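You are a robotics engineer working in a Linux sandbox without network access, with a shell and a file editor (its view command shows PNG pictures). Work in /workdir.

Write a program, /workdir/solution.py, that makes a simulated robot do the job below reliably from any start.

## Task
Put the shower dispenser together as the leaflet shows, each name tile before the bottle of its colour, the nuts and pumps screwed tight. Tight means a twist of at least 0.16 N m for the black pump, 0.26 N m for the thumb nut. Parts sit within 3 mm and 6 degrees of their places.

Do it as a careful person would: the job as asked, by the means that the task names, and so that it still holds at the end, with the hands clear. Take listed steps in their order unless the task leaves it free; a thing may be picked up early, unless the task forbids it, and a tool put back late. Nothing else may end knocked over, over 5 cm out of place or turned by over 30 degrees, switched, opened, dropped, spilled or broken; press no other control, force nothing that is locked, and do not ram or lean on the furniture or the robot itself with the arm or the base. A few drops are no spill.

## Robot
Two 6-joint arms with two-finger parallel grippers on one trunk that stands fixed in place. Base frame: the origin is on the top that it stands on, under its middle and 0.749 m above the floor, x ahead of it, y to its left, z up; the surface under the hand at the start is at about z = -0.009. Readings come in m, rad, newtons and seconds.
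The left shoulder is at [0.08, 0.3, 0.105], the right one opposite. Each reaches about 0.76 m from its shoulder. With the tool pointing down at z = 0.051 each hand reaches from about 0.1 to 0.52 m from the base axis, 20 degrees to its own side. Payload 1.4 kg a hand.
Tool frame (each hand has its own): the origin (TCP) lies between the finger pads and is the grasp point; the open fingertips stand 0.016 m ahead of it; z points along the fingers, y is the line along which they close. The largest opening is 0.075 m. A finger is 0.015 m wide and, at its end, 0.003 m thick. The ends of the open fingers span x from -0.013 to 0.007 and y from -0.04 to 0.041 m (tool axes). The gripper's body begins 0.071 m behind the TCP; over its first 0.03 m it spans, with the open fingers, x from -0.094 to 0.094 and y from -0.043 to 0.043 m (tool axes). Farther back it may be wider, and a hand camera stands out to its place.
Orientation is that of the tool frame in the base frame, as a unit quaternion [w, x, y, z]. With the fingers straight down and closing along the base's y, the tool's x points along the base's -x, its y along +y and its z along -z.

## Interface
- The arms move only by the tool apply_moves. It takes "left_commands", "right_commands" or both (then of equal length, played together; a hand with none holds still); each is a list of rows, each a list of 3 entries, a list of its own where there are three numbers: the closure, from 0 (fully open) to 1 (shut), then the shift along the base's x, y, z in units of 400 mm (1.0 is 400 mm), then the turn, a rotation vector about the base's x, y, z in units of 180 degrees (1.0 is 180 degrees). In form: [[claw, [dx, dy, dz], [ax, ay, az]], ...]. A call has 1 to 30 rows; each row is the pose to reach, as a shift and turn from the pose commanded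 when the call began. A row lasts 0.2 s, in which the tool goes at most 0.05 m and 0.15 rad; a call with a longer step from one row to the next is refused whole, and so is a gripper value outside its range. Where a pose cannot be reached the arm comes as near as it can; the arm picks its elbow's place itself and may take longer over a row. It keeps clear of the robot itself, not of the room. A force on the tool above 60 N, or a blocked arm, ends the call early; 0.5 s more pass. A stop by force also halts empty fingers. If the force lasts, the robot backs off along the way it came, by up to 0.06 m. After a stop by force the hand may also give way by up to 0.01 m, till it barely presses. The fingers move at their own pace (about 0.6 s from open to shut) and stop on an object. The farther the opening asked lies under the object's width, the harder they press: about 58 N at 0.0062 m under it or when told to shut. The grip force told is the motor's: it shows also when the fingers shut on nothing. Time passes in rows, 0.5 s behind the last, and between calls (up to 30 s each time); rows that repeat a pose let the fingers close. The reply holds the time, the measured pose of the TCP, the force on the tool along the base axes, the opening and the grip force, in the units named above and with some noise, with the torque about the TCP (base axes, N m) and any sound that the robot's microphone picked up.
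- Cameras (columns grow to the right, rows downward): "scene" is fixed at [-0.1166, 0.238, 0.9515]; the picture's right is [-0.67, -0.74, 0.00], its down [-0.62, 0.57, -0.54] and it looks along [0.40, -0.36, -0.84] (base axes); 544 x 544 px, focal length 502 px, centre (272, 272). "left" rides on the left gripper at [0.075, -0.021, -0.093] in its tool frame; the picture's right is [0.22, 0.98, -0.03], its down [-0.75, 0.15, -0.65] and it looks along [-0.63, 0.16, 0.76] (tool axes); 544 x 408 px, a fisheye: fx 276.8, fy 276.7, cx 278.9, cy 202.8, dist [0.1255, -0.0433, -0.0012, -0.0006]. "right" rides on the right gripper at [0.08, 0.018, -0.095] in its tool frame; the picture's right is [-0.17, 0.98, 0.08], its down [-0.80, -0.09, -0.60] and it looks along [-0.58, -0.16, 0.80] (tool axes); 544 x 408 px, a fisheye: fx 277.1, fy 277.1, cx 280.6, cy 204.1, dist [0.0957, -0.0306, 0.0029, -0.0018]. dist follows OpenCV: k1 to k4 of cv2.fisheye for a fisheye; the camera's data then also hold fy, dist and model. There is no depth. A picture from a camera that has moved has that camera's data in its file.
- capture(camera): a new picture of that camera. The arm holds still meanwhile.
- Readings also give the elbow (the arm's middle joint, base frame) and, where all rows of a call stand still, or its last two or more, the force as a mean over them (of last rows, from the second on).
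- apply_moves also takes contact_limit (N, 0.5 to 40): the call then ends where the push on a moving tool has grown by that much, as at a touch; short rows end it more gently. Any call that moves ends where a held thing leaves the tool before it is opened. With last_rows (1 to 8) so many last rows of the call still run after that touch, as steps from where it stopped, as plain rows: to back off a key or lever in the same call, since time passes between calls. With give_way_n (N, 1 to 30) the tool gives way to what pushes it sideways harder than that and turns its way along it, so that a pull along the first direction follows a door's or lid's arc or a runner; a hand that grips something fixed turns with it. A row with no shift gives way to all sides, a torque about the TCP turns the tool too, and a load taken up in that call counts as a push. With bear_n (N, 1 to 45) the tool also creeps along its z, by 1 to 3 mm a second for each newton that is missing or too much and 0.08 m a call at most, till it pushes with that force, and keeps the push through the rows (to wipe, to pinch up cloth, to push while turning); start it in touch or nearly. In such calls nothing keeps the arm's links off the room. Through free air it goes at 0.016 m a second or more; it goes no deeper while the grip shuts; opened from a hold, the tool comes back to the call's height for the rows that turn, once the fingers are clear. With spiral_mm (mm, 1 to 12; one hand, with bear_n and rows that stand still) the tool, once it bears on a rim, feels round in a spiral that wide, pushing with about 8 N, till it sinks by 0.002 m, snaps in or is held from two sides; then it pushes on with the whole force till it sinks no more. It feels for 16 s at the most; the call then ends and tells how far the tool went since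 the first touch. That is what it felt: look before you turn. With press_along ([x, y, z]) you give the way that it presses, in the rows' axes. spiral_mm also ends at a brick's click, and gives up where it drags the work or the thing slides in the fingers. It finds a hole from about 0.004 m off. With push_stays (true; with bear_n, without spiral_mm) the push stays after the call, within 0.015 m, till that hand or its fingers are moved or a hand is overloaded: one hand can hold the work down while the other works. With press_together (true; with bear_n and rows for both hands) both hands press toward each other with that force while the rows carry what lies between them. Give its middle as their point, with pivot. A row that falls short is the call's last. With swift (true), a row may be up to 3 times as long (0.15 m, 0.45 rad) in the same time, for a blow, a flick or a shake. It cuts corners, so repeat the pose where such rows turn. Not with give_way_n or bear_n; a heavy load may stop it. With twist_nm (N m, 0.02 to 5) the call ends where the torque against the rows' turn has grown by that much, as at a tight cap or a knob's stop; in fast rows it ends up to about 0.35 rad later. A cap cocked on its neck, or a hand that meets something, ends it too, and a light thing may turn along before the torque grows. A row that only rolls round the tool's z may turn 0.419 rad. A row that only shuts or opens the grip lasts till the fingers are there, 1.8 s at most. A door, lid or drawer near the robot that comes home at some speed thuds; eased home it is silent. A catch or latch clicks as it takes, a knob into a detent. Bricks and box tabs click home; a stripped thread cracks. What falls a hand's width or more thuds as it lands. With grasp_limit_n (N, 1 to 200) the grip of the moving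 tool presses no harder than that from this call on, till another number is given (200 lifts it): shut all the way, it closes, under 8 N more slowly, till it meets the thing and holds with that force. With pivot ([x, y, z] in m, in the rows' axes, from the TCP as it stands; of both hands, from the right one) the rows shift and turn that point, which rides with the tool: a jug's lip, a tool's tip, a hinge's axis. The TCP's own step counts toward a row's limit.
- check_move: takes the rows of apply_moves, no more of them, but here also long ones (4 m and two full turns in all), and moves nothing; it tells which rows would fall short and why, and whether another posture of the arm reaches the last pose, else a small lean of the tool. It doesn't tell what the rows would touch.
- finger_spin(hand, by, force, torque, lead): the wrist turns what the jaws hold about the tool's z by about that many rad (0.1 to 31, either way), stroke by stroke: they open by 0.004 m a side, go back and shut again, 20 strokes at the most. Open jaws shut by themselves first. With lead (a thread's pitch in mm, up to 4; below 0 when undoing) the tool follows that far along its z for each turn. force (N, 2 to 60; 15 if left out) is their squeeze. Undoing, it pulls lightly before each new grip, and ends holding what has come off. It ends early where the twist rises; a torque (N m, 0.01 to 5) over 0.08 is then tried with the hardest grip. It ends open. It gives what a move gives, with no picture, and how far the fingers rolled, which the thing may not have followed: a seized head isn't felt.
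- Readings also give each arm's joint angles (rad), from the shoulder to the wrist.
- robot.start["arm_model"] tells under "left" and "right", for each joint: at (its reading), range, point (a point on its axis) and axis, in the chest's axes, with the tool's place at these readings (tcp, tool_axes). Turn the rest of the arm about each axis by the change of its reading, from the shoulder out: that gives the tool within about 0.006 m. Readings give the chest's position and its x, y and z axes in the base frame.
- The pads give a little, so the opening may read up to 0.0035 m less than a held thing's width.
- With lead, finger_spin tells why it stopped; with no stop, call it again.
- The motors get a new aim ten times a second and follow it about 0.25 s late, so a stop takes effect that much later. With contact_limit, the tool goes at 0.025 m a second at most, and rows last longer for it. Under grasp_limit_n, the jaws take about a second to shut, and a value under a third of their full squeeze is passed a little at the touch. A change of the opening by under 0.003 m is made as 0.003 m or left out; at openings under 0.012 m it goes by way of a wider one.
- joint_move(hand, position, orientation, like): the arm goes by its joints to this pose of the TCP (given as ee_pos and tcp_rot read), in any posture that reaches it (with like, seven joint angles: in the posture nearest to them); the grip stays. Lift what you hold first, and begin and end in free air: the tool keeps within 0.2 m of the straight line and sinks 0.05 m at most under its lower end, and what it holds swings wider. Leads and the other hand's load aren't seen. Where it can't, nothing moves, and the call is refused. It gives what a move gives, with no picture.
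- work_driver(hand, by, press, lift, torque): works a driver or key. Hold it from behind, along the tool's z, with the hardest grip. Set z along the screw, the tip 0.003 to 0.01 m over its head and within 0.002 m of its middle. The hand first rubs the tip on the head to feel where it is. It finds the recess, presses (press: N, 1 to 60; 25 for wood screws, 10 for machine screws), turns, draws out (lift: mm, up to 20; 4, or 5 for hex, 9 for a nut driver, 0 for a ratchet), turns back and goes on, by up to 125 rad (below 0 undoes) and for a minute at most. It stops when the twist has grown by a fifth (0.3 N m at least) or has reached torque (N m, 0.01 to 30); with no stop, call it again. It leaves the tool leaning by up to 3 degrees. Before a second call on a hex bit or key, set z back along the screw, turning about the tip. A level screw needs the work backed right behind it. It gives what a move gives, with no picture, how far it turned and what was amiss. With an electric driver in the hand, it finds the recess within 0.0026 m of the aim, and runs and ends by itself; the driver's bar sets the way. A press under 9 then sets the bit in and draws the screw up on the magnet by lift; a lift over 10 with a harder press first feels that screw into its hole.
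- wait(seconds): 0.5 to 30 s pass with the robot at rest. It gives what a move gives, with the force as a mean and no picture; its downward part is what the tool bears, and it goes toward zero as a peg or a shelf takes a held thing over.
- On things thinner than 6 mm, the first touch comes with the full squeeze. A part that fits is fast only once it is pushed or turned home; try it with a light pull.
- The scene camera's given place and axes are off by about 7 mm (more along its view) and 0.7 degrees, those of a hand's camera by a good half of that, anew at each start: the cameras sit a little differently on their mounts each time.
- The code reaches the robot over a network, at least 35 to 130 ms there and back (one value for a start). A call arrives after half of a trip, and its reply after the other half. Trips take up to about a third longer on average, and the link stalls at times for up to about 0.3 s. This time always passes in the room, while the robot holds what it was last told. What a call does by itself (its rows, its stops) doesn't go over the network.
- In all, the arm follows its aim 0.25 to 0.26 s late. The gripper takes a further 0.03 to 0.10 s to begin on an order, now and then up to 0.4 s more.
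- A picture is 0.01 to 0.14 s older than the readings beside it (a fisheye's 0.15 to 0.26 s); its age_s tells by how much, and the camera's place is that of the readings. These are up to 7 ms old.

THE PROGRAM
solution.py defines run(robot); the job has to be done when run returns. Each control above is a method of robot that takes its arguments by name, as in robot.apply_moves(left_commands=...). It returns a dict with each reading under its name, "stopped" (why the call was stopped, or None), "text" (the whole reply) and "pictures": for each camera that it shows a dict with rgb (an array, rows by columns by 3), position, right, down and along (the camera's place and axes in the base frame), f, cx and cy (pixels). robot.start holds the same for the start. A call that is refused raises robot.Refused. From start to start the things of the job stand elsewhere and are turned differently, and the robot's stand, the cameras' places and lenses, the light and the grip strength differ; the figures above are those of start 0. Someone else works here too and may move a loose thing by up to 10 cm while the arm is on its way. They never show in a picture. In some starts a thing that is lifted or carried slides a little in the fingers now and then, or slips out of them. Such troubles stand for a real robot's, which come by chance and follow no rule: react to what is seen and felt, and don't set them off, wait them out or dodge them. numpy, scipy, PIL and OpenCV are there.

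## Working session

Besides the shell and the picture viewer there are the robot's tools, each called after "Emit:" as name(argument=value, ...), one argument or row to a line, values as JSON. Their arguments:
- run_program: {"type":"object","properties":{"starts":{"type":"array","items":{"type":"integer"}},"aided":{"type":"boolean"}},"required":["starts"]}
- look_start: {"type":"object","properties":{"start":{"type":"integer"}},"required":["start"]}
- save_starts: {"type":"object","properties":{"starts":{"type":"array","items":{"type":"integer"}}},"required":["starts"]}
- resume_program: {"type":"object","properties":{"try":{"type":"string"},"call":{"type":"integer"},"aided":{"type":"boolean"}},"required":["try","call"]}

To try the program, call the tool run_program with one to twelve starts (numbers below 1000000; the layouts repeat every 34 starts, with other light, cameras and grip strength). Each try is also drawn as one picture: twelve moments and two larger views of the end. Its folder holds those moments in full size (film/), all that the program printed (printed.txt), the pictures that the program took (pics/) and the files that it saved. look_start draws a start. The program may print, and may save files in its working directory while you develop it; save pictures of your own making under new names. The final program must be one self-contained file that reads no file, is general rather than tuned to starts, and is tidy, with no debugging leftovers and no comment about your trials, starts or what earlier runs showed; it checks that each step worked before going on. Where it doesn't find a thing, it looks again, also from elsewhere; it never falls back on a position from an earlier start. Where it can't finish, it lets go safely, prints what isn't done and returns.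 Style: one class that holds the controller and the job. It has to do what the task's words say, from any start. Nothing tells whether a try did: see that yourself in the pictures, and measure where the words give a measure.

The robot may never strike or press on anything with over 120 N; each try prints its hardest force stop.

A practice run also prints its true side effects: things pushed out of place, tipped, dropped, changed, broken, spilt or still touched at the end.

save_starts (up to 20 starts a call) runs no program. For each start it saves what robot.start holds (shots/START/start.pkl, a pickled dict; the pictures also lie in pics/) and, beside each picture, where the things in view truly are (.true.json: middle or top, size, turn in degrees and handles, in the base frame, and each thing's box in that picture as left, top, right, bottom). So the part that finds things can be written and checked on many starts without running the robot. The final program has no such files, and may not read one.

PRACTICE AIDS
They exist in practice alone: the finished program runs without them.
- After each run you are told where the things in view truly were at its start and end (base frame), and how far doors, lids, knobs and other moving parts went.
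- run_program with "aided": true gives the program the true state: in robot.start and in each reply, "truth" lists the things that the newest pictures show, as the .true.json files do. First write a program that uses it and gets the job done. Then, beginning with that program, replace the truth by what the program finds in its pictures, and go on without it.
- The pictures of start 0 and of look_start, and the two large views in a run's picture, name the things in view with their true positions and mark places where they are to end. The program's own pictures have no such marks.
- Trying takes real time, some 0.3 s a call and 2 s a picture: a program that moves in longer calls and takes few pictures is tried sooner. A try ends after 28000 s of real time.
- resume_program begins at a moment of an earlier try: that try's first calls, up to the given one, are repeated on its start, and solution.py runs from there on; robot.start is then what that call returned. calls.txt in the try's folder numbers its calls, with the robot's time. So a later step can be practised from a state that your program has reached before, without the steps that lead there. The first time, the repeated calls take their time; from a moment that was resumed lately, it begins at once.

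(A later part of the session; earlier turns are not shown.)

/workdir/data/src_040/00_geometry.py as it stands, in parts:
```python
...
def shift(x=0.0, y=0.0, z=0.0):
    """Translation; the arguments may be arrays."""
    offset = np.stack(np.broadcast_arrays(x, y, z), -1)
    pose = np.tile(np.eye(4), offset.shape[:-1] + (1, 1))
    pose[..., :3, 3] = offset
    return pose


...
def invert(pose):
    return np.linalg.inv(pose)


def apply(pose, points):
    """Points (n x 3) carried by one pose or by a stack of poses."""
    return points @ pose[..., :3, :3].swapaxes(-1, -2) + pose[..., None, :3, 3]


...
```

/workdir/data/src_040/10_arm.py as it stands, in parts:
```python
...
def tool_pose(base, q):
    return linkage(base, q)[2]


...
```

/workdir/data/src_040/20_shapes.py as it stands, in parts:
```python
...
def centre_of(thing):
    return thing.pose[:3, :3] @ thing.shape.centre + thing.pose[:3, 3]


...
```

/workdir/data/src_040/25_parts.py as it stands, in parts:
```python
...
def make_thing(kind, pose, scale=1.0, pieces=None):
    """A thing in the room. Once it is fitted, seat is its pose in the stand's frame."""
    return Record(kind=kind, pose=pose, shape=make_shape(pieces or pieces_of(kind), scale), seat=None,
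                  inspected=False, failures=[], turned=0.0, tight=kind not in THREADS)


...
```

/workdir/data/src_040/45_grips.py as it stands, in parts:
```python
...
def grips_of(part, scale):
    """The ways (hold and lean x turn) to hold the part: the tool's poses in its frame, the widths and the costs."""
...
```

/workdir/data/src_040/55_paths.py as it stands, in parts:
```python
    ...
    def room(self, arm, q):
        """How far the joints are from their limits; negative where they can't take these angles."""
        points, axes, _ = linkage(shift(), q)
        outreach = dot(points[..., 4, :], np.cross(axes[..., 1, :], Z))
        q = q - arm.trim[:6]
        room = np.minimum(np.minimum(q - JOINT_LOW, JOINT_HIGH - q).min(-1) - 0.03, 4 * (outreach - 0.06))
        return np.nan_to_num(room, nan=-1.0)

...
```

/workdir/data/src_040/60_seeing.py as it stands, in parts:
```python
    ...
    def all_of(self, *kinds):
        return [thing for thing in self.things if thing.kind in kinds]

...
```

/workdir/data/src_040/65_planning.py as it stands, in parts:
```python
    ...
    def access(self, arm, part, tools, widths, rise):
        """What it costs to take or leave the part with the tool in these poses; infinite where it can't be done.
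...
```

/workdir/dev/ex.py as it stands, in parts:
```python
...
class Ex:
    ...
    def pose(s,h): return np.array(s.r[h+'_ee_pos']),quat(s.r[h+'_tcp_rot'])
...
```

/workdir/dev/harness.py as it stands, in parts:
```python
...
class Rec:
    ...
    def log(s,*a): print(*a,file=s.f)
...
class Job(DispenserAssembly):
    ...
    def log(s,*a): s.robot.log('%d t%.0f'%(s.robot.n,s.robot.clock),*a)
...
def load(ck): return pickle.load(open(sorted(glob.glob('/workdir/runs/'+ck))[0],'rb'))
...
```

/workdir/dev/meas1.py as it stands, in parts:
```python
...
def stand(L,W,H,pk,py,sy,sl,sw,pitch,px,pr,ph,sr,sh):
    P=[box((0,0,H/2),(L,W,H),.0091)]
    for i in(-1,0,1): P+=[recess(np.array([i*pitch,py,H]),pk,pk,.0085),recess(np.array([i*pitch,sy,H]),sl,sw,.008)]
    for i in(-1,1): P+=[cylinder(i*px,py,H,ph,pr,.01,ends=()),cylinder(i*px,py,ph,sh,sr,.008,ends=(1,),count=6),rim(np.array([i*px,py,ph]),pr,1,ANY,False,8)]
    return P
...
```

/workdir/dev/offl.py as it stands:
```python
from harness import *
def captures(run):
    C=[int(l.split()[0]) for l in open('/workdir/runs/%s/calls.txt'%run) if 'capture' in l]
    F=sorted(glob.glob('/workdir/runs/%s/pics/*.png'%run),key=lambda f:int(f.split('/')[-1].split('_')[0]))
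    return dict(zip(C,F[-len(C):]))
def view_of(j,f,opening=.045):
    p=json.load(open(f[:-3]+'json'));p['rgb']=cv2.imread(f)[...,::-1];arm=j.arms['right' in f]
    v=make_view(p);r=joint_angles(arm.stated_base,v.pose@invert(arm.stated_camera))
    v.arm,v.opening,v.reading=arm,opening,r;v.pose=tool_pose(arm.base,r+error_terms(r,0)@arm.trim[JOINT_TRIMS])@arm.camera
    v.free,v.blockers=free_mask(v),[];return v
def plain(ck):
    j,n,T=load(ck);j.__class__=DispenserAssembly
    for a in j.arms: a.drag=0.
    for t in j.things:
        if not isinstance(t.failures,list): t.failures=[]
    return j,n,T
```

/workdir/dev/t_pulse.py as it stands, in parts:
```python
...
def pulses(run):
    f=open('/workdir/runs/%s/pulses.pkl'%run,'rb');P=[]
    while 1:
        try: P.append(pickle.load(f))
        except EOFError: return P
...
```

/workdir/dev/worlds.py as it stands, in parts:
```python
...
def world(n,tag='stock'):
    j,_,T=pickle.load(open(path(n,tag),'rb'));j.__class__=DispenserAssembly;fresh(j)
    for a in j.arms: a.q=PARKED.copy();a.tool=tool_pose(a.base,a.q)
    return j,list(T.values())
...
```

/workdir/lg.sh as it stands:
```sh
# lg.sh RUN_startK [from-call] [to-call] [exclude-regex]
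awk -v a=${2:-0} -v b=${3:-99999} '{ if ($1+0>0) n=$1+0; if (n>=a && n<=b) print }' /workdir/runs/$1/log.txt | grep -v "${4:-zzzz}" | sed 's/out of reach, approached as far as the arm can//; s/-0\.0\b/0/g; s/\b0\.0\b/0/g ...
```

```bash
cd /workdir; ./lg.sh 040_start29 1142 1200 'zzz' | cut -c1-130; echo; ./lg.sh 040_start29 1268 1400 'zzz' | cut -c1-130
```

```text
1142 t2443 stand1 0.75 n260 [-0.7 0.9 -0.5 | 0 0.1 0.2] z 0
1142 t2443 stand1 0.67 n289 [-0.7 0.6 -0.3 | 0.1 -0.2 0] z -0.3
1142 t2443 held 0.50 [-0.2 -0.1 -0.1 | 1.1 0.2 -0.3]
1142 t2443 OVER kin 87.6 [-1.3 0.9 87.8 | -0.7 0.6 0.5] black pump (-9 -2) foot 137 yaw -73 tilt 1
1142 t2443 PECK pump mouth 98.6 1 True
1155 t2474 stand1 0.69 n264 [-1.0 2.3 0.7 | 0 0 0.1] z 0.9
1155 t2474 stand1 0.55 n308 [0.7 -1.4 -1.0 | -0.1 -0.2 0] z -0.1
1155 t2474 held 0.46 [1.4 0.2 -1.1 | 1.2 0.5 -0.8]
1155 t2474 OVER kin 17.0 [3.7 0.4 18.2 | 0.3 0 1.2] black pump (-4 -1) foot 66 yaw -74 tilt 1
1164 t2487 settle 9 [0.3 -3.4 5.2 | -0.5 -0.2 1.2] -> [0.4 -0.7 0.6 | 0.1 0.6 1.4]
1170 t2494 stand1 0.70 n254 [-0.4 -0.1 0.3 | 0 0 -0.1] z 1.0
1170 t2494 stand1 0.54 n326 [0.4 -1.4 -1.2 | -0.2 -0.3 0] z -0.2
1170 t2494 held 0.50 [0.1 0.1 0.1 | 1.1 -0.1 -0.8]
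1170 t2494 OVER kin 24.5 [-0.2 -0.3 24.5 | 0.2 0.4 1.4] black pump (-9 -2) foot 72 yaw -75 tilt 1
1171 t2497 settle 1 [-0.6 0 11.6 | -0.1 0 1.4] -> [0 -0.3 -0.4 | -0.1 -0.2 0.4]
1177 t2504 stand1 0.69 n262 [-0.4 -0.6 0.3 | -0.1 0 0] z 1.1
1177 t2504 stand1 0.55 n325 [0.2 -1.2 -1.3 | 0 -0.2 0] z -0.2
1177 t2504 held 0.51 [0.2 0 -0.7 | 0.8 -0.7 -0.6]
1177 t2504 OVER kin 25.9 [-1.7 -0.2 26.4 | -0.4 0.9 1.0] black pump (-12 -1) foot 73 yaw -76 tilt 1
1179 t2508 settle 2 [1.2 2.0 13.5 | 0.5 0.5 1.0] -> [-0.4 0.3 0.3 | 0.5 1.0 -0.2]
1185 t2516 stand1 0.69 n263 [0.8 -1.6 0.8 | 0.1 0 -0.3] z 1.6
1185 t2516 stand1 0.55 n306 [-1.2 0.1 -1.9 | -0.1 -0.3 0.4] z -0.3
1185 t2516 held 0.51 [0.4 0.1 -0.1 | 0.5 0.1 -0.3]
1185 t2516 OVER kin 21.2 [-1.7 -0.5 21.0 | 0.5 0.3 0.6] black pump (-12 -1) foot 68 yaw -77 tilt 0
1189 t2522 settle 4 [-1.0 2.8 8.0 | -0.3 -0.4 0.6] -> [0.1 0.3 1.8 | 0.6 0.7 -0.3]
1195 t2530 stand1 0.69 n267 [-2.0 1.1 0.5 | 0 0 0.3] z 1.8
1195 t2530 stand1 0.56 n298 [0.3 -1.0 -1.7 | -0.1 -0.3 0] z 0.2
1195 t2530 held 0.59 [-0.7 0.1 0.2 | 0 -0.5 -0.3]
1195 t2530 OVER kin 18.9 [0.4 2.9 17.8 | -0.4 -0.2 -0.3] black pump (-8 3) foot 65 yaw -78 tilt 1
1197 t2533 settle 2 [3.2 -1.7 4.8 | -0.6 0.6 -0.3] -> [0.2 -0.4 1.3 | 0.5 1.2 -0.6]

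1268 t2678 width 31.9 of 32.7
1275 t2696 stand1 0.00 n0 [0 0 0 | 0.1 -0.3 0] z 0
1275 t2696 stand1 0.55 n340 [0.6 1.5 0.5 | 0 -0.2 -0.2] z 0.5
1275 t2696 held 0.53 [-0.6 0.2 1.9 | 0 -0.9 0.1]
1275 t2696 OVER kin 115.8 [2.5 8.0 115.8 | 1.1 1.4 -1.0] black pump (-3 2) foot 56 yaw 204 tilt 10
1284 t2710 settle 9 [10.0 -0.8 10.4 | 0.5 -0.9 -1.0] -> [3.6 -5.6 1.4 | -0.7 0.6 -1.4]
1286 t2710 stand1 0.00 n0 [0 0 0 | 0 0 0] z 0
1286 t2710 stand1 0.53 n339 [0.8 1.0 0.6 | 0 -0.1 -0.2] z 0.6
1286 t2710 held 0.61 [1.4 0.3 -1.3 | -0.1 -1.9 -0.2]
1286 t2710 OVER kin 106.8 [6.2 3.0 105.7 | 1.6 0.5 -1.2] black pump (-1 3) foot 153 yaw 271 tilt 1
1295 t2723 settle 9 [5.5 -5.4 -1.6 | -0.6 -1.2 -1.3] -> [2.7 -5.2 -0.6 | -0.2 -0.5 -0.4]
1301 t2731 stand1 0.00 n0 [0 0 0 | 0 0 0] z 0
1301 t2731 stand1 0.53 n340 [1.0 0.1 0.4 | 0 0 -0.2] z 0.4
1301 t2731 held 0.63 [0.1 0.1 -0.4 | -0.1 0.2 0]
1301 t2731 OVER kin 109.2 [5.1 -0.6 109.1 | 0 -1.0 -0.6] black pump (-2 0) foot 156 yaw 271 tilt 1
1310 t2744 settle 9 [-2.5 -7.6 1.8 | -2.0 0.5 -0.6] -> [1.6 -4.8 0.6 | 0 0.4 -2.7]
1316 t2752 stand1 0.00 n0 [0 0 0 | 0 0 0] z 0
1316 t2752 stand1 0.52 n339 [1.3 0.4 0.2 | 0 -0.1 -0.2] z 0.2
1316 t2752 held 0.61 [-0.2 0 0.1 | 0 0.2 0]
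1316 t2752 OVER kin 104.2 [3.4 0.5 104.4 | -0.2 -1.8 -0.5] black pump (0 2) foot 57 yaw 129 tilt 10
1325 t2766 settle 9 [3.4 -5.6 -2.9 | -2.8 0.8 -0.5] -> [1.3 -3.7 -0.6 | 0.8 1.2 -3.3]
1331 t2774 stand1 0.00 n0 [0 0 0 | 0 0 0] z 0
1331 t2774 stand1 0.54 n339 [1.7 1.4 0.2 | 0 -0.1 -0.2] z 0.2
1331 t2774 held 0.59 [0.6 0.2 -0.8 | 0 -0.8 -0.2]
1331 t2774 OVER kin 104.0 [5.0 0.5 103.8 | 0.6 -1.6 -0.6] black pump (-1 2) foot 56 yaw 119 tilt 9
1340 t2787 settle 9 [-1.7 -4.4 -3.5 | -2.7 0 -0.6] -> [1.2 -2.8 -1.2 | 2.2 0 -5.5]
1346 t2795 stand1 0.00 n0 [0 0 0.1 | 0 0 0] z 0
1346 t2795 stand1 0.53 n336 [2.1 1.4 0.6 | 0 -0.1 -0.2] z 0.6
1346 t2795 held 0.62 [0.3 0.1 -0.5 | -0.1 0.9 0.1]
1346 t2795 OVER kin 104.0 [4.5 0.6 103.7 | -1.0 -1.8 -0.6] black pump (-2 0) foot 150 yaw 271 tilt 2
1355 t2809 settle 9 [-0.8 -11.2 -3.6 | -2.7 1.6 -0.6] -> [4.2 -8.9 -1.8 | 1.1 2.6 -2.2]
1355 t2809 MISHAP pump something keeps the pump from its place @ advance fit insert peck hover
1359 t2825 settle 0 [-0.8 -0.3 3.4 | -0.5 -0.1 0.1] -> [-0.8 -0.3 3.4 | -0.5 -0.1 0.1]
1369 t2847 stand4 0.69 n1532 [1.2 0.2 0.5 | -0.1 0.3 0.1] z 0.6
1375 t2860 refit3 pump 0.54 [0.9 -2.4 0.3 | 5.2 4.5 -0.7] true off 3 tilt 101/101
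1375 t2860 refit3 pump 0.56 [0.3 -0.3 -0.1 | 0 0.7 0.1] true off 3 tilt 101/101
1375 t2860 TAKE pump right cost 5.8 lean -80 w33 [ 0.21  -0.47   0.019] 
1378 t2872 refit1 pump 0.73 [-0.6 -0.8 -0.3 | 0 0 -0.1] true off 2 tilt 101/101
1378 t2872 settle 0 [1.2 -1.4 2.1 | -0.6 -0.5 -0.1] -> [1.2 -1.4 2.1 | -0.6 -0.5 -0.1]
1379 t2874 settle 0 [0.6 -0.6 1.4 | -0.4 0.1 0.2] -> [0.6 -0.6 1.4 | -0.4 0.1 0.2]
1380 t2875 width 31.9 of 32.7
1387 t2891 stand1 0.00 n0 [0 0 -0.6 | 0.1 -0.3 0] z 0
1387 t2891 stand1 0.53 n255 [0.4 -2.9 -0.7 | 0.1 0.2 0.2] z -0.7
1387 t2891 held 0.60 [0.7 0.6 -1.0 | -0.3 0.6 0.2]
1387 t2891 OVER kin 113.1 [-1.1 -1.1 113.3 | -0.8 0.6 0.4] black pump (-9 2) foot 161 yaw 249 tilt 1
1388 t2893 settle 1 [-1.8 2.8 7.9 | -0.4 1.3 0.4] -> [-0.3 -0.1 3.1 | -2.1 1.3 -0.5]
1390 t2893 stand1 0.00 n0 [0 0 -0.1 | 0 0 0] z 0
1390 t2893 stand1 0.51 n253 [0.5 -2.0 0 | 0.1 0.1 0.3] z 0
1390 t2893 held 0.60 [-0.1 0 0.1 | 0 -0.1 0]
1390 t2893 OVER kin 108.5 [-0.8 0.4 108.5 | -0.6 -1.1 -0.4] black pump (-8 4) foot 157 yaw 248 tilt 1
1390 t2893 settle 0 [0 -0.1 1.2 | -2.5 1.4 -0.4] -> [0 -0.1 1.2 | -2.5 1.4 -0.4]
1394 t2898 stand1 0.79 n31 [-0.2 0.4 1.3 | 0 0 -0.2] z 1.3
1394 t2898 stand1 0.48 n245 [0.6 -2.4 -1.4 | 0.1 0.1 0.6] z -0.1
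1394 t2898 held 0.59 [0.5 0.1 -0.6 | -0.3 0.1 0]
1394 t2898 OVER kin 90.6 [-6.6 2.5 88.9 | -1.1 -2.2 0] black pump (-13 6) foot 138 yaw 248 tilt 3
1394 t2898 PECK pump mouth 98.6 1 True
```

```bash
cd /workdir; cat m.py | head -20; python m.py 3 0.6 '040_start29/o_1170*' '040_start29/o_1301*' '040_start29/o_1346*' 2>&1 | tail -1
```

```text
import sys,glob,cv2
sys.path.insert(0,'/workdir/dev');from mont import mont
F=[f for a in sys.argv[3:] for f in sorted(glob.glob('/workdir/runs/'+a))]
mont([cv2.imread(f) for f in F],int(sys.argv[1]),'/workdir/v/a.jpg',[f.split('start')[1][:-4] for f in F],float(sys.argv[2]))
```

View /workdir/v/a.jpg

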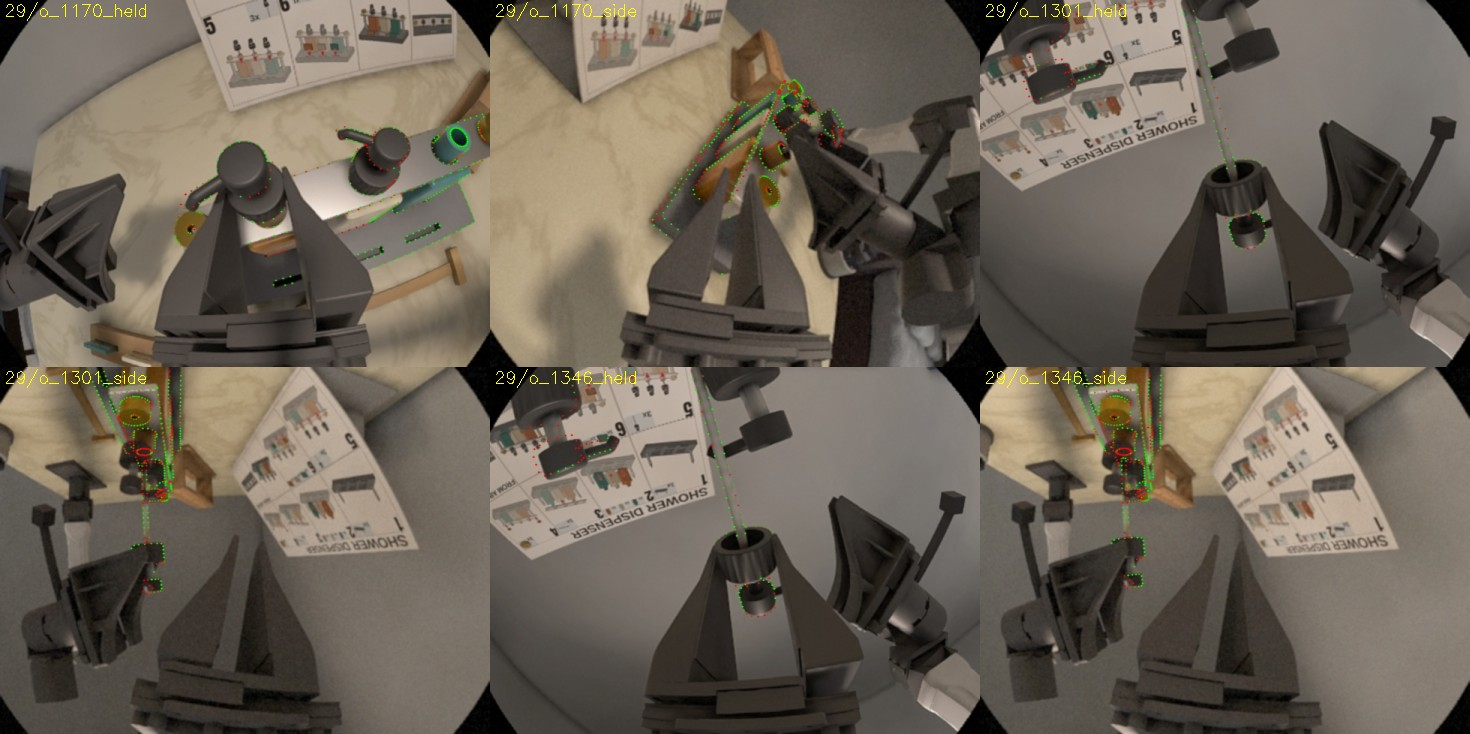

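```bash
cd /workdir; ./lg.sh 040_start29 1395 1660 'stand1\|held\|settle' | cut -c1-130
```

```text
1405 t2920 OVER kin 14.4 [1.0 -0.9 14.3 | 1.1 0 0.9] black pump (-7 3) foot 64 yaw 248 tilt 0
1413 t2931 OVER kin 2.5 [-0.8 0.5 3.3 | 0.5 1.0 0.4] black pump (-8 4) foot 52 yaw 248 tilt 1
1413 t2931 PECK pump mouth 9.0 1 True
1423 t2953 stand2 0.66 n528 [-1.0 -2.0 -1.9 | -0.4 0.1 0.6] z -0.1
1423 t2953 SEATED black pump (-7 4) foot 49 yaw 248 tilt 0 want foot 49
1423 t2953 take pump right cost 7.9 lean -36 w33 [ 0.341 -0.073  0.139] angle 108
1431 t2967 width 31.9 of 32.7
1434 t2977 stroke pump 0.30  black pump (6 7) foot 48 yaw 140 tilt 0
1434 t2977 take pump left cost 8.7 lean -36 w33 [ 0.34  -0.073  0.139] angle 84
1441 t2993 width 31.9 of 32.7
1444 t3003 stroke pump 0.53  black pump (7 -3) foot 47 yaw 57 tilt 0
1444 t3003 take pump right cost 8.9 lean -36 w33 [ 0.34  -0.074  0.137] angle 84
1453 t3022 width 31.6 of 32.7
1456 t3031 stroke pump 0.76  black pump (-3 -6) foot 47 yaw -27 tilt 0
1456 t3031 take pump left cost 8.9 lean -36 w33 [ 0.341 -0.073  0.136] angle 96
1463 t3047 width 31.6 of 32.7
1466 t3058 stroke pump 1.02  black pump (-6 5) foot 46 yaw 238 tilt 0
1466 t3058 take pump right cost 8.7 lean -48 w33 [ 0.339 -0.074  0.136] angle 120
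1473 t3074 width 31.6 of 32.7
1476 t3087 stroke pump 1.34  black pump (7 5) foot 45 yaw 122 tilt 0
1476 t3087 take pump left cost 10.5 lean -36 w33 [ 0.34  -0.072  0.135] angle 72
1483 t3104 width 31.9 of 32.7
1486 t3112 stroke pump 1.54  black pump (6 -3) foot 44 yaw 51 tilt 0
1486 t3112 take pump right cost 9.7 lean -36 w33 [ 0.34  -0.074  0.134] angle 84
1494 t3130 width 31.6 of 32.7
1497 t3139 stroke pump 1.77  black pump (-4 -5) foot 43 yaw -32 tilt 0
1497 t3139 take pump right cost 8.7 lean -48 w33 [ 0.341 -0.073  0.134] angle 120
1504 t3154 width 31.6 of 32.7
1507 t3167 stroke pump 2.09  black pump (-4 8) foot 42 yaw 213 tilt 0
1507 t3167 take pump left cost 8.3 lean -36 w33 [ 0.34  -0.073  0.132] angle 120
1513 t3183 width 31.9 of 32.7
1518 t3189 stroke pump 2.10 RESISTED black pump (-3 7) foot 42 yaw 208 tilt 0
1518 t3189 take pump left cost 5.2 lean -36 w33 [ 0.34  -0.074  0.132] angle 108
1523 t3196 width 31.9 of 32.7
1528 t3202 stroke pump 2.11 RESISTED black pump (-3 8) foot 42 yaw 208 tilt 0
1532 t3210 stand2 0.52 n458 [0 -0.7 -0.3 | 0 0 0.5] z 0
1532 t3210 SEATED black pump (-3 8) foot 42 yaw 208 tilt 0 want foot 42
1532 t3210 TIGHT pump 2.11
1607 t3338 SEARCH pump 36 missing 1 -> 1
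1607 t3338 SEARCH pump 36 missing 1 -> 0
1613 t3382 refit3 pump 0.16 [-1.9 3.2 8.4 | 16.3 -93.3 7.3] true off 179 tilt 0/99
1613 t3382 refit3 pump 0.16 [-0.6 3.8 2.3 | -7.0 5.5 -8.4] true off 175 tilt 0/106
```

```bash
cd /workdir/dev; cat > t_pk.py <<'EOF'
from offl import *
import re
run,a,b=sys.argv[1],int(sys.argv[2]),int(sys.argv[3])
ck=[f for f in sorted(glob.glob('/workdir/runs/%s/ck_*take*'%run)) if int(f.split('ck_')[1][:4])<=a][-1]
j,n,T=plain(ck.split('runs/')[1]);m=j.extra;arm=m.arm
f=open('/workdir/runs/%s/pulses.pkl'%run,'rb');P=[]
while 1:
    try: P.append(pickle.load(f))
    except EOFError: break
O={int(l.split()[0]):l for l in open('/workdir/runs/%s/log.txt'%run) if 'OVER' in l}
S=invert(j.stand.pose@shift(*m.seat[:3,3]));pos=lambda q:(S@tool_pose(arm.base,q)@invert(m.grip))[:3,3]*1e3
np.set_printoptions(precision=1);off=0;last=None
for who,name,kind,q0,a2,a1,q,sag,c in P:
    if name!=arm.name or not a-30<=c<=b: continue
    for k in sorted(O):
        if last and last<k<c:
            v=np.array(O[k].split('[')[1].split('|')[0].split(),float);off=v-pos(q0)
            if c>=a: print('   SIGHT',k,v,O[k].split(']')[1].strip()[6:])
    last=c
    if c>=a and who!='settle': print(c,who,pos(q0)+off,'aim',pos(a1)+off,'got',pos(q)+off,'room %.2f'%j.room(arm,q))
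EOF
python t_pk.py 040_start29 1150 1228
```

```text
1150 glide [ 2.4  1.  17. ] aim [-0.  -0.2 15. ] got [ 2.3  1.  17.1] room 0.26
   SIGHT 1155 [ 3.7  0.4 18.2] pump (-4 -1) foot 66 yaw -74 tilt 1
1165 dip [ 1.   0.2 13.6] aim [0.4 0.6 4.9] got [ 0.  -0.2 10.3] room 0.25
1166 dip [ 0.  -0.2 10.3] aim [-0.3  0.1  4.3] got [ 0.  -0.2 10.3] room 0.25
1167 glide [ 0.  -0.2 10.3] aim [ 0.  -0.1  1.3] got [-0.5  0.5 10.2] room 0.25
1168 glide [-0.5  0.5 10.2] aim [ 0.1 -0.  19.2] got [-0.5 -0.  24.5] room 0.30
   SIGHT 1170 [-0.2 -0.3 24.5] pump (-9 -2) foot 72 yaw -75 tilt 1
1172 dip [ 0.1  0.3 12.5] aim [-0.4  0.6  4.9] got [-0.2  0.5  9.9] room 0.34
1173 dip [-0.2  0.5  9.9] aim [-0.5  0.7  3.9] got [0.7 1.8 9.9] room 0.34
1174 glide [0.7 1.8 9.9] aim [0.7 1.8 0.9] got [ 0.9  3.6 10.4] room 0.34
1175 glide [ 0.9  3.6 10.4] aim [ 0.1  0.  19.4] got [-1.7  0.4 25.8] room 0.28
   SIGHT 1177 [-1.7 -0.2 26.4] pump (-12 -1) foot 73 yaw -76 tilt 1
1180 dip [ 0.2 -1.6 13.2] aim [-0.3 -1.3  4.9] got [-0.3 -1.3 10.5] room 0.27
1181 dip [-0.3 -1.3 10.5] aim [-0.6 -1.1  4.5] got [-0.  -1.4 10.5] room 0.27
1182 glide [-0.  -1.4 10.5] aim [-0.  -1.3  1.5] got [ 0.2  0.6 10.4] room 0.29
1183 glide [ 0.2  0.6 10.4] aim [ 0.1  0.  19.4] got [-0.2  1.5 21.2] room 0.25
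   SIGHT 1185 [-1.7 -0.5 21. ] pump (-12 -1) foot 68 yaw -77 tilt 0
1190 dip [ 0.6  0.8 14.8] aim [0.1 1.2 5. ] got [ 0.4  1.1 10.1] room 0.24
1191 dip [ 0.4  1.1 10.1] aim [0.1 1.3 4.1] got [ 0.5  1.3 10.6] room 0.24
1192 glide [ 0.5  1.3 10.6] aim [0.5 1.3 1.6] got [ 1.1  3.  10.6] room 0.27
1193 glide [ 1.1  3.  10.6] aim [ 0.  -0.1 19.5] got [ 0.   0.7 18.9] room 0.22
   SIGHT 1195 [ 0.4  2.9 17.8] pump (-8 3) foot 65 yaw -78 tilt 1
1198 dip [-0.8 -0.2 14.2] aim [-1.3  0.1  4.9] got [-1.4 -0.7  9.4] room 0.22
1199 dip [-1.4 -0.7  9.4] aim [-1.7 -0.5  3.4] got [-1.7 -0.5  8.9] room 0.22
1200 glide [-1.7 -0.5  8.9] aim [-1.7 -0.5 -0.1] got [-1.4  1.   9.1] room 0.24
1201 glide [-1.4  1.   9.1] aim [ 0.   0.  18.1] got [ 0.3  0.4 14.7] room 0.23
   SIGHT 1203 [ 1.   1.  14.8] pump (-8 -0) foot 62 yaw -78 tilt 1
1206 dip [ 1.5 -0.9 12.4] aim [ 1.1 -0.6  5. ] got [ 1.6 -0.8  9.3] room 0.22
1207 dip [ 1.6 -0.8  9.3] aim [ 1.2 -0.6  3.3] got [ 1.1 -1.2  9.8] room 0.22
1208 glide [ 1.1 -1.2  9.8] aim [ 1.1 -1.2  0.8] got [ 1.3 -0.3  7.3] room 0.24
1209 glide [ 1.3 -0.3  7.3] aim [-0. -0. 18.] got [-2.   0.5 20.1] room 0.20
   SIGHT 1211 [-1.3 -0.5 20.7] pump (-12 -1) foot 68 yaw -78 tilt 0
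1214 dip [-0.7  1.6 12.1] aim [-1.1  1.9  4.9] got [-1.2  1.8  9.9] room 0.21
1215 dip [-1.2  1.8  9.9] aim [-1.5  2.   3.9] got [-1.2  2.   9.3] room 0.21
1216 glide [-1.2  2.   9.3] aim [-1.2  2.   0.3] got [-0.8  2.9 10.2] room 0.23
1217 glide [-0.8  2.9 10.2] aim [ 0.  -0.  19.2] got [-0.4  0.1 22.2] room 0.20
   SIGHT 1219 [-1.8 -1.1 23. ] pump (-11 -2) foot 70 yaw -78 tilt 0
1223 dip [-0.8 -2.2 12.1] aim [-1.3 -2.   5. ] got [-0.8 -2.  10.5] room 0.19
1224 dip [-0.8 -2.  10.5] aim [-1.2 -1.8  4.5] got [-1.  -2.  10.5] room 0.20
1225 glide [-1.  -2.  10.5] aim [-1.  -2.   1.5] got [-0.7 -0.4 10.6] room 0.22
1226 glide [-0.7 -0.4 10.6] aim [ 0.1  0.  19.5] got [-0.1  0.4 21.7] room 0.19
```

```bash
cd /workdir; ./lg.sh 040_start26 935 960 'stand1\|held' | cut -c1-130; ./lg.sh 040_start26 1180 1235 'stand1\|held' | cut -c1-130; python m.py 3 0.6 '040_start26/o_11[89]*refit*' '040_start26/o_12[12]*refit*' | tail -1; ls runs/040_start26/o_1[12]*refit*
```

```text
935 t1992 width 28.4 of 29.3
940 t1998 stroke pump 1.98 RESISTED black pump (-7 -0) foot 38 yaw -79 tilt 0
944 t2008 stand2 0.69 n649 [-0.1 0.3 -0.9 | 0.2 -0.4 -0.1] z 0.1
944 t2008 SEATED black pump (-7 -0) foot 38 yaw -79 tilt 0 want foot 38
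944 t2008 TIGHT pump 1.98
944 t2008 TAKE pump right cost 35.3 lean -115 w4 [ 0.403 -0.307  0.02 ] spot [0.31  0.046]
947 t2025 settle 0 [1.1 0 2.3 | -0.1 -0.2 0] -> [1.1 0 2.3 | -0.1 -0.2 0]
957 t2040 settle 9 [0.6 -1.3 6.1 | -0.1 -0.4 0] -> [1.0 -0.8 5.8 | 1.3 1.7 0.5]
958 t2043 MISHAP pump something keeps the fingers from the pump @ advance take
1180 t2508 width 28.0 of 29.3
1185 t2514 stroke pump 1.98 RESISTED black pump (-7 1) foot 38 yaw -95 tilt 0
1189 t2521 stand2 0.67 n556 [-0.8 -0.1 -0.6 | 0 0.4 0.1] z -0.7
1189 t2521 SEATED black pump (-7 1) foot 38 yaw -95 tilt 0 want foot 38
1189 t2521 TIGHT pump 1.98
1189 t2521 TAKE pump right cost 71.6 lean -115 w4 [ 0.404 -0.307  0.02 ] spot [0.316 0.061]
1192 t2532 settle 0 [0.3 -1.5 1.0 | 0 -0.3 0] -> [0.3 -1.5 1.0 | 0 -0.3 0]
1202 t2547 settle 9 [0.4 -8.4 14.2 | -0.5 -0.8 -1.6] -> [1.6 -7.7 13.4 | 3.6 4.0 0.6]
1203 t2549 MISHAP pump something keeps the fingers from the pump @ advance take
1211 t2569 stand4 0.60 n1434 [0.8 0.4 -0.9 | 0.1 -0.1 0.1] z -1.6
1218 t2585 refit3 pump 0.63 [0.3 -0.6 1.1 | 0.2 0.6 -0.3] true off 4 tilt 104/105
1218 t2585 refit3 pump 0.67 [0 0 0 | 1.6 0.6 -0.3] true off 4 tilt 104/105
1218 t2585 TAKE pump right cost 70.4 lean -100 w4 [ 0.404 -0.308  0.021] spot [ 0.408 -0.052]
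1221 t2593 settle 0 [-0.4 -0.3 0.4 | 0.1 0 -0.3] -> [-0.4 -0.3 0.4 | 0.1 0 -0.3]
1231 t2608 settle 9 [0.4 -0.5 7.5 | 0 -0.3 -0.3] -> [0.1 -1.0 7.0 | -0.2 2.2 -0.3]
1232 t2610 MISHAP pump something keeps the fingers from the pump @ advance take
runs/040_start26/o_1296_refit0.jpg
runs/040_start26/o_1296_refit1.jpg
runs/040_start26/o_1296_refit2.jpgTraceback (most recent call last):
  File "/workdir/m.py", line 4, in <module>
    mont([cv2.imread(f) for f in F],int(sys.argv[1]),'/workdir/v/a.jpg',[f.split('start')[1][:-4] for f in F],float(sys.argv[2]))
    ~~~~^^^^^^^^^^^^^^^^^^^^^^^^^^^^^^^^^^^^^^^^^^^^^^^^^^^^^^^^^^^^^^^^^^^^^^^^^^^^^^^^^^^^^^^^^^^^^^^^^^^^^^^^^^^^^^^^^^^^^^^^^
  File "/workdir/dev/mont.py", line 4, in mont
    H=max(i.shape[0] for i in ims);W=max(i.shape[1] for i in ims)
ValueError: max() iterable argument is empty
```

View /workdir/v/a.jpg

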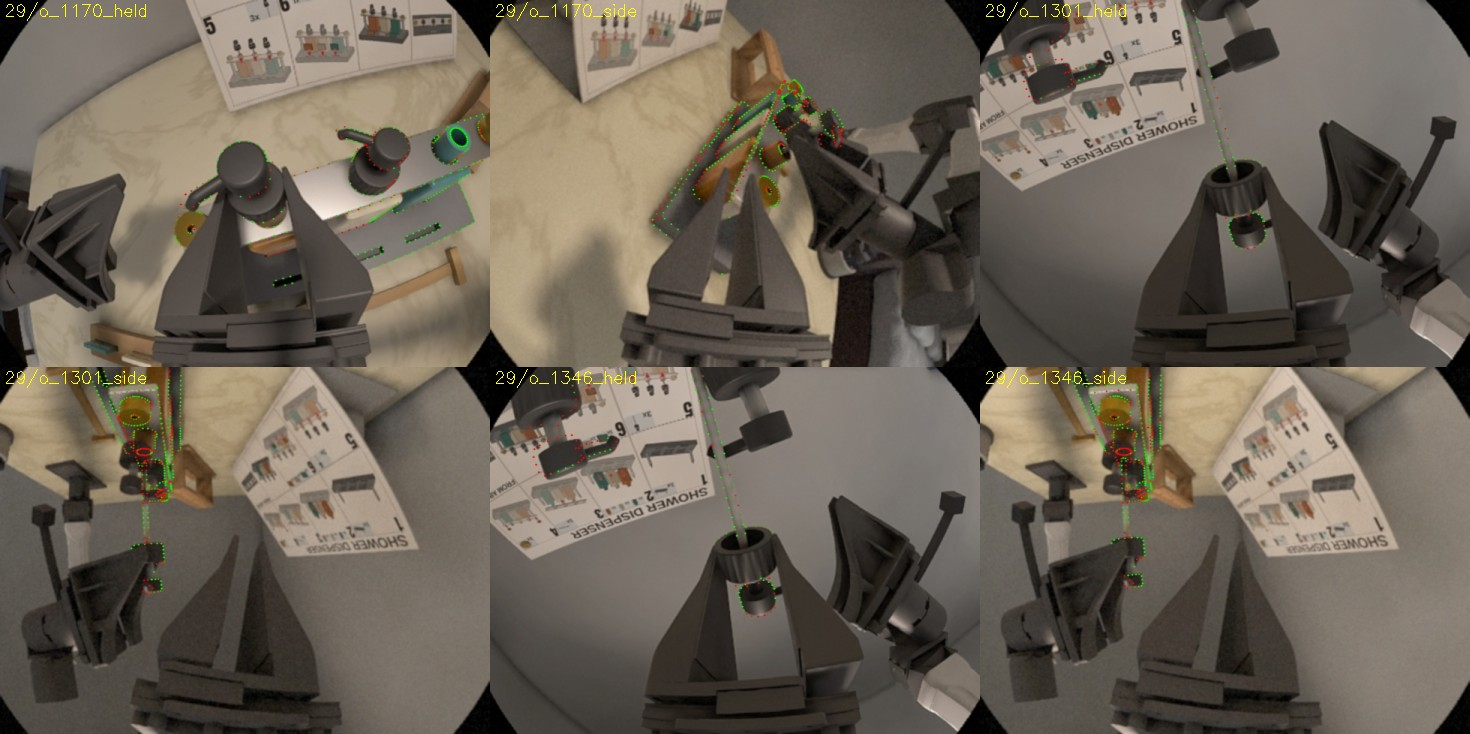

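```bash
cd /workdir/dev; cat worlds.py; cat > t_hem.py <<'EOF'
from worlds import *
for n in map(int,sys.argv[1:]):
    j=world(n)
    j=j[0] if isinstance(j,tuple) else j
    fill=make_thing('x',j.stand.pose,j.scale,[box((0,ROW_Y,.06),(.2,.048,.12),1),box((0,ROW_Y,.117),(.29,.038,.006),1),box((0,ROW_Y,.15),(.18,.03,.06),1)])
    j.things=[t for t in j.things if t.kind not in('bottle','bar')];j.missing=lambda k:0
    for p in j.all_of('nut','pump','tile'):
        c=apply(invert(j.stand.pose),centre_of(p)[None])[0]
        if abs(c[0])>.25 or abs(c[1])>.22: continue
        G,W,L=grips_of(p,j.scale);o=[]
        for f in([],[fill]):
            T=j.things;j.things=T+f;o.append(min((j.access(a,p,p.pose@G,W,LIFT)+L).min() for a in j.arms));j.things=T
        if o[1]>o[0]+2: print(n,p.kind,c[:2].round(3),np.round(o),flush=True)
EOF
(python t_hem.py 0 1 2 3 4 5 6 41 8 9 10 11 12 13 14 15 16 & python t_hem.py $(seq 17 33); wait) | sort -n
```

```text
from harness import *
def path(n,tag='stock'):
    n={7:41}.get(n,n)
    F=sorted(glob.glob('/workdir/runs/0[23][1289]_start%d/ck_*%s*'%(n,tag)));return F[-1] if F else None
def fresh(j):
    for a in j.arms:
        a.drag=0.;a.trail=[]
    fx=robot_fixtures(j.arms);T=[]
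    for t in j.things:
        if t.kind=='robot': continue
        if t.kind in STOCK or t.kind=='bar rest': t.shape=make_thing(t.kind,None,j.scale).shape
        for k,v in vars(make_thing(t.kind,None)).items():
            if not hasattr(t,k): setattr(t,k,v)
        t.failures=[];T.append(t)
    j.things=fx+T
    return j
class Quiet:
    n=0;clock=0;T={}
    def log(s,*a): pass
def world(n,tag='stock'):
    j,_,T=pickle.load(open(path(n,tag),'rb'));j.__class__=DispenserAssembly;fresh(j)
    for a in j.arms: a.q=PARKED.copy();a.tool=tool_pose(a.base,a.q)
    return j,list(T.values())
if __name__=='__main__':
    for n in range(34):
        j,T=world(n);H=[t for t in T if 'pump holder' in t['name']][0];S=invert(shift(*H['centre'][:2],H['foot_top_z'][0])@turn('z',H['yaw']*DEG))
        print(n,'H%d'%H['tilt'],' '.join('(%.0f %.0f z%.0f-%.0f t%d)'%(*apply(S,np.array([t['centre']]))[0,:2]*1e3,*(np.array(t['foot_top_z'])-H['foot_top_z'][0])*1e3,t['tilt']) for t in T if 'black pump' in t['name']))
6 pump [-0.029  0.099] [ 2. 22.]
13 pump [0.023 0.114] [3. 5.]
13 pump [0.157 0.095] [ 4. 12.]
16 pump [ 0.152 -0.012] [10. 12.]
17 pump [0.157 0.043] [11. 33.]
22 pump [0.029 0.135] [ 2. 68.]
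26 pump [0.015 0.066] [  2. 106.]
```

```bash
cd /workdir; ./lg.sh 040_start25 1415 1690 'stand1\|held\|settle' | cut -c1-125 | awk 'NR<16 || NR>22'; cd dev; python t_pk.py 040_start25 1440 1475; cd ..; ./lg.sh 040_start25 425 442; ./lg.sh 040_start30 528 560 'stand1'
```

```text
1415 t3055 width 47.1 of 47.7
1420 t3067 OVER kin 26.3 [2.3 0.1 27.1 | 0.1 -0.1 1.7] cream tile (3 0) foot 44 yaw 1 tilt 0
1422 t3068 OVER kin 18.6 [-1.0 0.1 18.4 | -0.6 1.3 0.9] cream tile (-0 1) foot 35 yaw -1 tilt 1
1429 t3079 OVER kin 21.7 [0 -0.5 22.2 | -0.3 -0.1 0.6] cream tile (1 0) foot 39 yaw -2 tilt 1
1441 t3096 OVER kin 19.5 [0.2 -1.2 18.4 | -0.1 -0.6 0.3] cream tile (1 -0) foot 35 yaw -2 tilt 1
1455 t3117 OVER kin 19.5 [1.1 1.0 19.4 | 0.2 -0.1 -1.0] cream tile (1 1) foot 36 yaw -3 tilt 1
1462 t3127 OVER kin 23.5 [-0.8 -0.1 23.2 | 0.1 -0.1 0.6] cream tile (-0 -0) foot 40 yaw -2 tilt 1
1470 t3139 OVER kin 19.9 [0.2 -0.5 20.5 | -0.1 0.2 -0.7] cream tile (1 -0) foot 37 yaw -3 tilt 0
1484 t3160 OVER kin 18.4 [-0.4 0.4 18.1 | -0.2 -0.5 -0.2] cream tile (-0 1) foot 35 yaw -2 tilt 1
1498 t3180 OVER kin 18.2 [0.9 -0.3 17.9 | -0.2 -0.5 -0.4] cream tile (1 0) foot 34 yaw -2 tilt 1
1511 t3201 PECK tile mouth 12.4 8 False
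1511 t3201 RETRY tile
1514 t3203 OVER kin 20.0 [-0.2 0.3 20.5 | 0 0.1 0.3] cream tile (-0 1) foot 37 yaw -2 tilt 1
1515 t3203 OVER kin 20.5 [-0.2 0.2 20.6 | -0.2 0.2 0.8] cream tile (-0 1) foot 37 yaw -2 tilt 1
1523 t3216 OVER kin 18.4 [0.3 -0.7 18.4 | -0.3 -0.3 -0.4] cream tile (1 -0) foot 35 yaw -3 tilt 1
1597 t3327 RETRY tile
1600 t3329 OVER kin 19.8 [-0.8 -1.1 20.1 | -0.3 0.1 0.2] cream tile (-1 -1) foot 37 yaw -2 tilt 0
1602 t3331 OVER kin 21.4 [-0.8 0.7 21.1 | 0.3 0.6 -1.6] cream tile (-0 1) foot 38 yaw -4 tilt 1
1615 t3350 OVER kin 6.1 [-0.5 0 6.6 | -0.3 -1.1 0.6] cream tile (-0 1) foot 23 yaw -2 tilt 2
1615 t3350 PECK tile mouth 12.4 1 True
1616 t3351 RETRY tile
1617 t3353 MISHAP tile the tile does not go in @ advance fit
1632 t3386 stand4 0.62 n1207 [-1.8 0.6 0.4 | -0.1 0.3 0.2] z 1.0
1639 t3405 refit3 tile 0.34 [0.9 0.6 0 | -0.1 0 -3.1] true off 4 tilt 0/0
1639 t3405 refit3 tile 0.46 [0.7 0.1 0 | -0.3 -0.1 -0.3] true off 4 tilt 0/0
1639 t3405 TAKE tile left cost 3.4 lean -46 w48 [ 0.338 -0.235  0.   ] 
1643 t3418 refit1 tile 0.65 [0.9 -1.9 0.6 | 0 0 0] true off 4 tilt 0/0
1648 t3427 width 47.1 of 47.7
1654 t3438 OVER kin 23.1 [-3.0 0.6 25.9 | -1.9 1.0 -0.4] cream tile (-2 1) foot 42 yaw 0 tilt 1
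1657 t3441 OVER kin 19.0 [2.9 1.4 19.2 | -2.6 0.4 1.0] cream tile (3 2) foot 36 yaw 1 tilt 1
1670 t3458 OVER kin 2.7 [0.5 -0.7 2.2 | -3.1 2.2 -0.2] cream tile (1 0) foot 18 yaw 0 tilt 3
1670 t3458 PECK tile mouth 12.4 1 True
1680 t3482 stand2 0.71 n408 [-0.4 -1.6 0.9 | -0.1 0.3 -0.2] z 0.7
1680 t3482 SEATED cream tile (1 0) foot 17 yaw 0 tilt 0 want foot 17
1680 t3482 TAKE tile left cost 8.5 lean -0 w48 [0.235 0.376 0.006] spot [0.197 0.004]
1684 t3496 refit1 tile 0.69 [1.2 0.2 0.2 | 0 0 0] true off 2 tilt 0/0
1686 t3500 width 47.1 of 47.7
1440 glide [-0.5  0.6 11.9] aim [ 0.  -0.  21.5] got [ 0.4 -0.3 19.5] room 0.72
   SIGHT 1441 [ 0.2 -1.2 18.4] tile (1 -0) foot 35 yaw -2 tilt 1
1451 dip [ 0.  -0.7 15.2] aim [ 1.2 -1.1  8.4] got [ 0.4 -0.8 13. ] room 0.70
1452 dip [ 0.4 -0.8 13. ] aim [ 1.4 -1.2  6.9] got [ 0.4 -0.8 13. ] room 0.70
1453 glide [ 0.4 -0.8 13. ] aim [ 0.4 -0.8  4. ] got [-3.2  1.  12.6] room 0.70
1454 glide [-3.2  1.  12.6] aim [-0.   0.  21.6] got [ 0.8  0.7 19.5] room 0.72
   SIGHT 1455 [ 1.1  1.  19.4] tile (1 1) foot 36 yaw -3 tilt 1
1458 dip [-0.   1.  15.2] aim [1.1 0.6 8.4] got [ 0.9  0.6 12.3] room 0.72
1459 dip [ 0.9  0.6 12.3] aim [1.9 0.2 6.3] got [ 0.3 -0.  12.3] room 0.72
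1460 glide [ 0.3 -0.  12.3] aim [ 0.4 -0.   3.3] got [ 0.7  0.2 12.2] room 0.72
1461 glide [ 0.7  0.2 12.2] aim [ 0.   0.  21.4] got [-0.9 -0.  23.5] room 0.72
   SIGHT 1462 [-0.8 -0.1 23.2] tile (-0 -0) foot 40 yaw -2 tilt 1
1466 dip [-1.3  0.  15.5] aim [-0.1 -0.5  8.4] got [-0.9 -0.1 13.2] room 0.72
1467 dip [-0.9 -0.1 13.2] aim [ 0.1 -0.5  7.2] got [-0.7 -0.2 11.9] room 0.72
1468 glide [-0.7 -0.2 11.9] aim [-0.7 -0.2  2.9] got [-0.6 -0.3 11.4] room 0.72
1469 glide [-0.6 -0.3 11.4] aim [ 0.  -0.  21.4] got [ 0.4 -0.6 19.8] room 0.72
   SIGHT 1470 [ 0.2 -0.5 20.5] tile (1 -0) foot 37 yaw -3 tilt 0
426 t919 stand1 0.65 n392 [0.6 0 -0.8 | -0.1 0 -0.2] z 0.2
426 t919 settle 0 [-0.9 0.6 1.4 | 0 -0.1 0] -> [-0.9 0.6 1.4 | 0 -0.1 0]
429 t924 settle 2 [0.5 1.0 0.7 | 0.2 -0.4 0.4] -> [-0.3 0.7 0.8 | 0.2 0.4 -0.8]
430 t925 width 26.4 of 27.0
433 t934 stroke nut 3.63  thumb nut (0 0) foot 127 yaw 64 tilt 0
433 t934 take nut right cost 7.0 lean -30 w27 [0.364 0.002 0.128] angle 120
437 t942 stand1 0.64 n387 [-0.3 0 0 | 0.1 0 0.1] z 0.3
439 t945 settle 2 [0 -0.7 4.6 | 0.3 -0.4 -0.1] -> [1.2 -0.8 -1.2 | -0.6 0 -0.3]
440 t948 settle 0 [-0.3 0.4 -1.3 | -0.1 0.2 -0.2] -> [-0.3 0.4 -1.3 | -0.1 0.2 -0.2]
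441 t948 MISHAP nut the nut is not in the fingers as it should be @ advance screw stroke take check_grip
533 t1175 held 0.28 [-0.3 0.1 0.1 | -0.1 -0.3 0]
533 t1175 OVER kin 14.2 [-1.5 -2.8 12.6 | 0 0.3 0] thumb nut (-0 -3) foot 142 yaw -71 tilt 1
534 t1177 settle 1 [-2.7 1.2 2.4 | -0.6 0.7 0] -> [0.3 -0.5 2.1 | -1.6 0.1 0.7]
535 t1177 held 0.34 [-0.1 0.1 0.1 | -0.1 -0.1 0]
535 t1177 OVER kin 12.3 [0.6 -0.5 11.7 | 0.3 -0.9 0.7] thumb nut (1 -0) foot 141 yaw -70 tilt 1
544 t1189 settle 9 [-0.1 -0.6 4.7 | -1.3 -0.1 0.7] -> [0.8 -0.5 -0.7 | -1.7 0.3 -0.2]
548 t1195 held 0.36 [-0.2 -0.4 -0.1 | 0 -0.4 0]
548 t1195 OVER kin 0.9 [-0.4 0.9 1.2 | -1.0 -1.3 -0.1] thumb nut (1 1) foot 130 yaw -71 tilt 1
548 t1195 PECK nut mouth 3.4 1 True
   #550 apply_moves heard: thud
556 t1211 stand2 0.76 n503 [0.1 -0.1 -0.6 | 0.1 -0.2 -0.1] z 0.5
560 t1219 stand4 0.72 n735 [0.1 0.1 0.3 | -0.1 0 0] z 0.8
560 t1219 UNSEATED thumb nut (16 142) foot 0 yaw 94 tilt 0 want foot 127
560 t1219 MISHAP nut the nut does not sit in its place @ advance fit confirm
```

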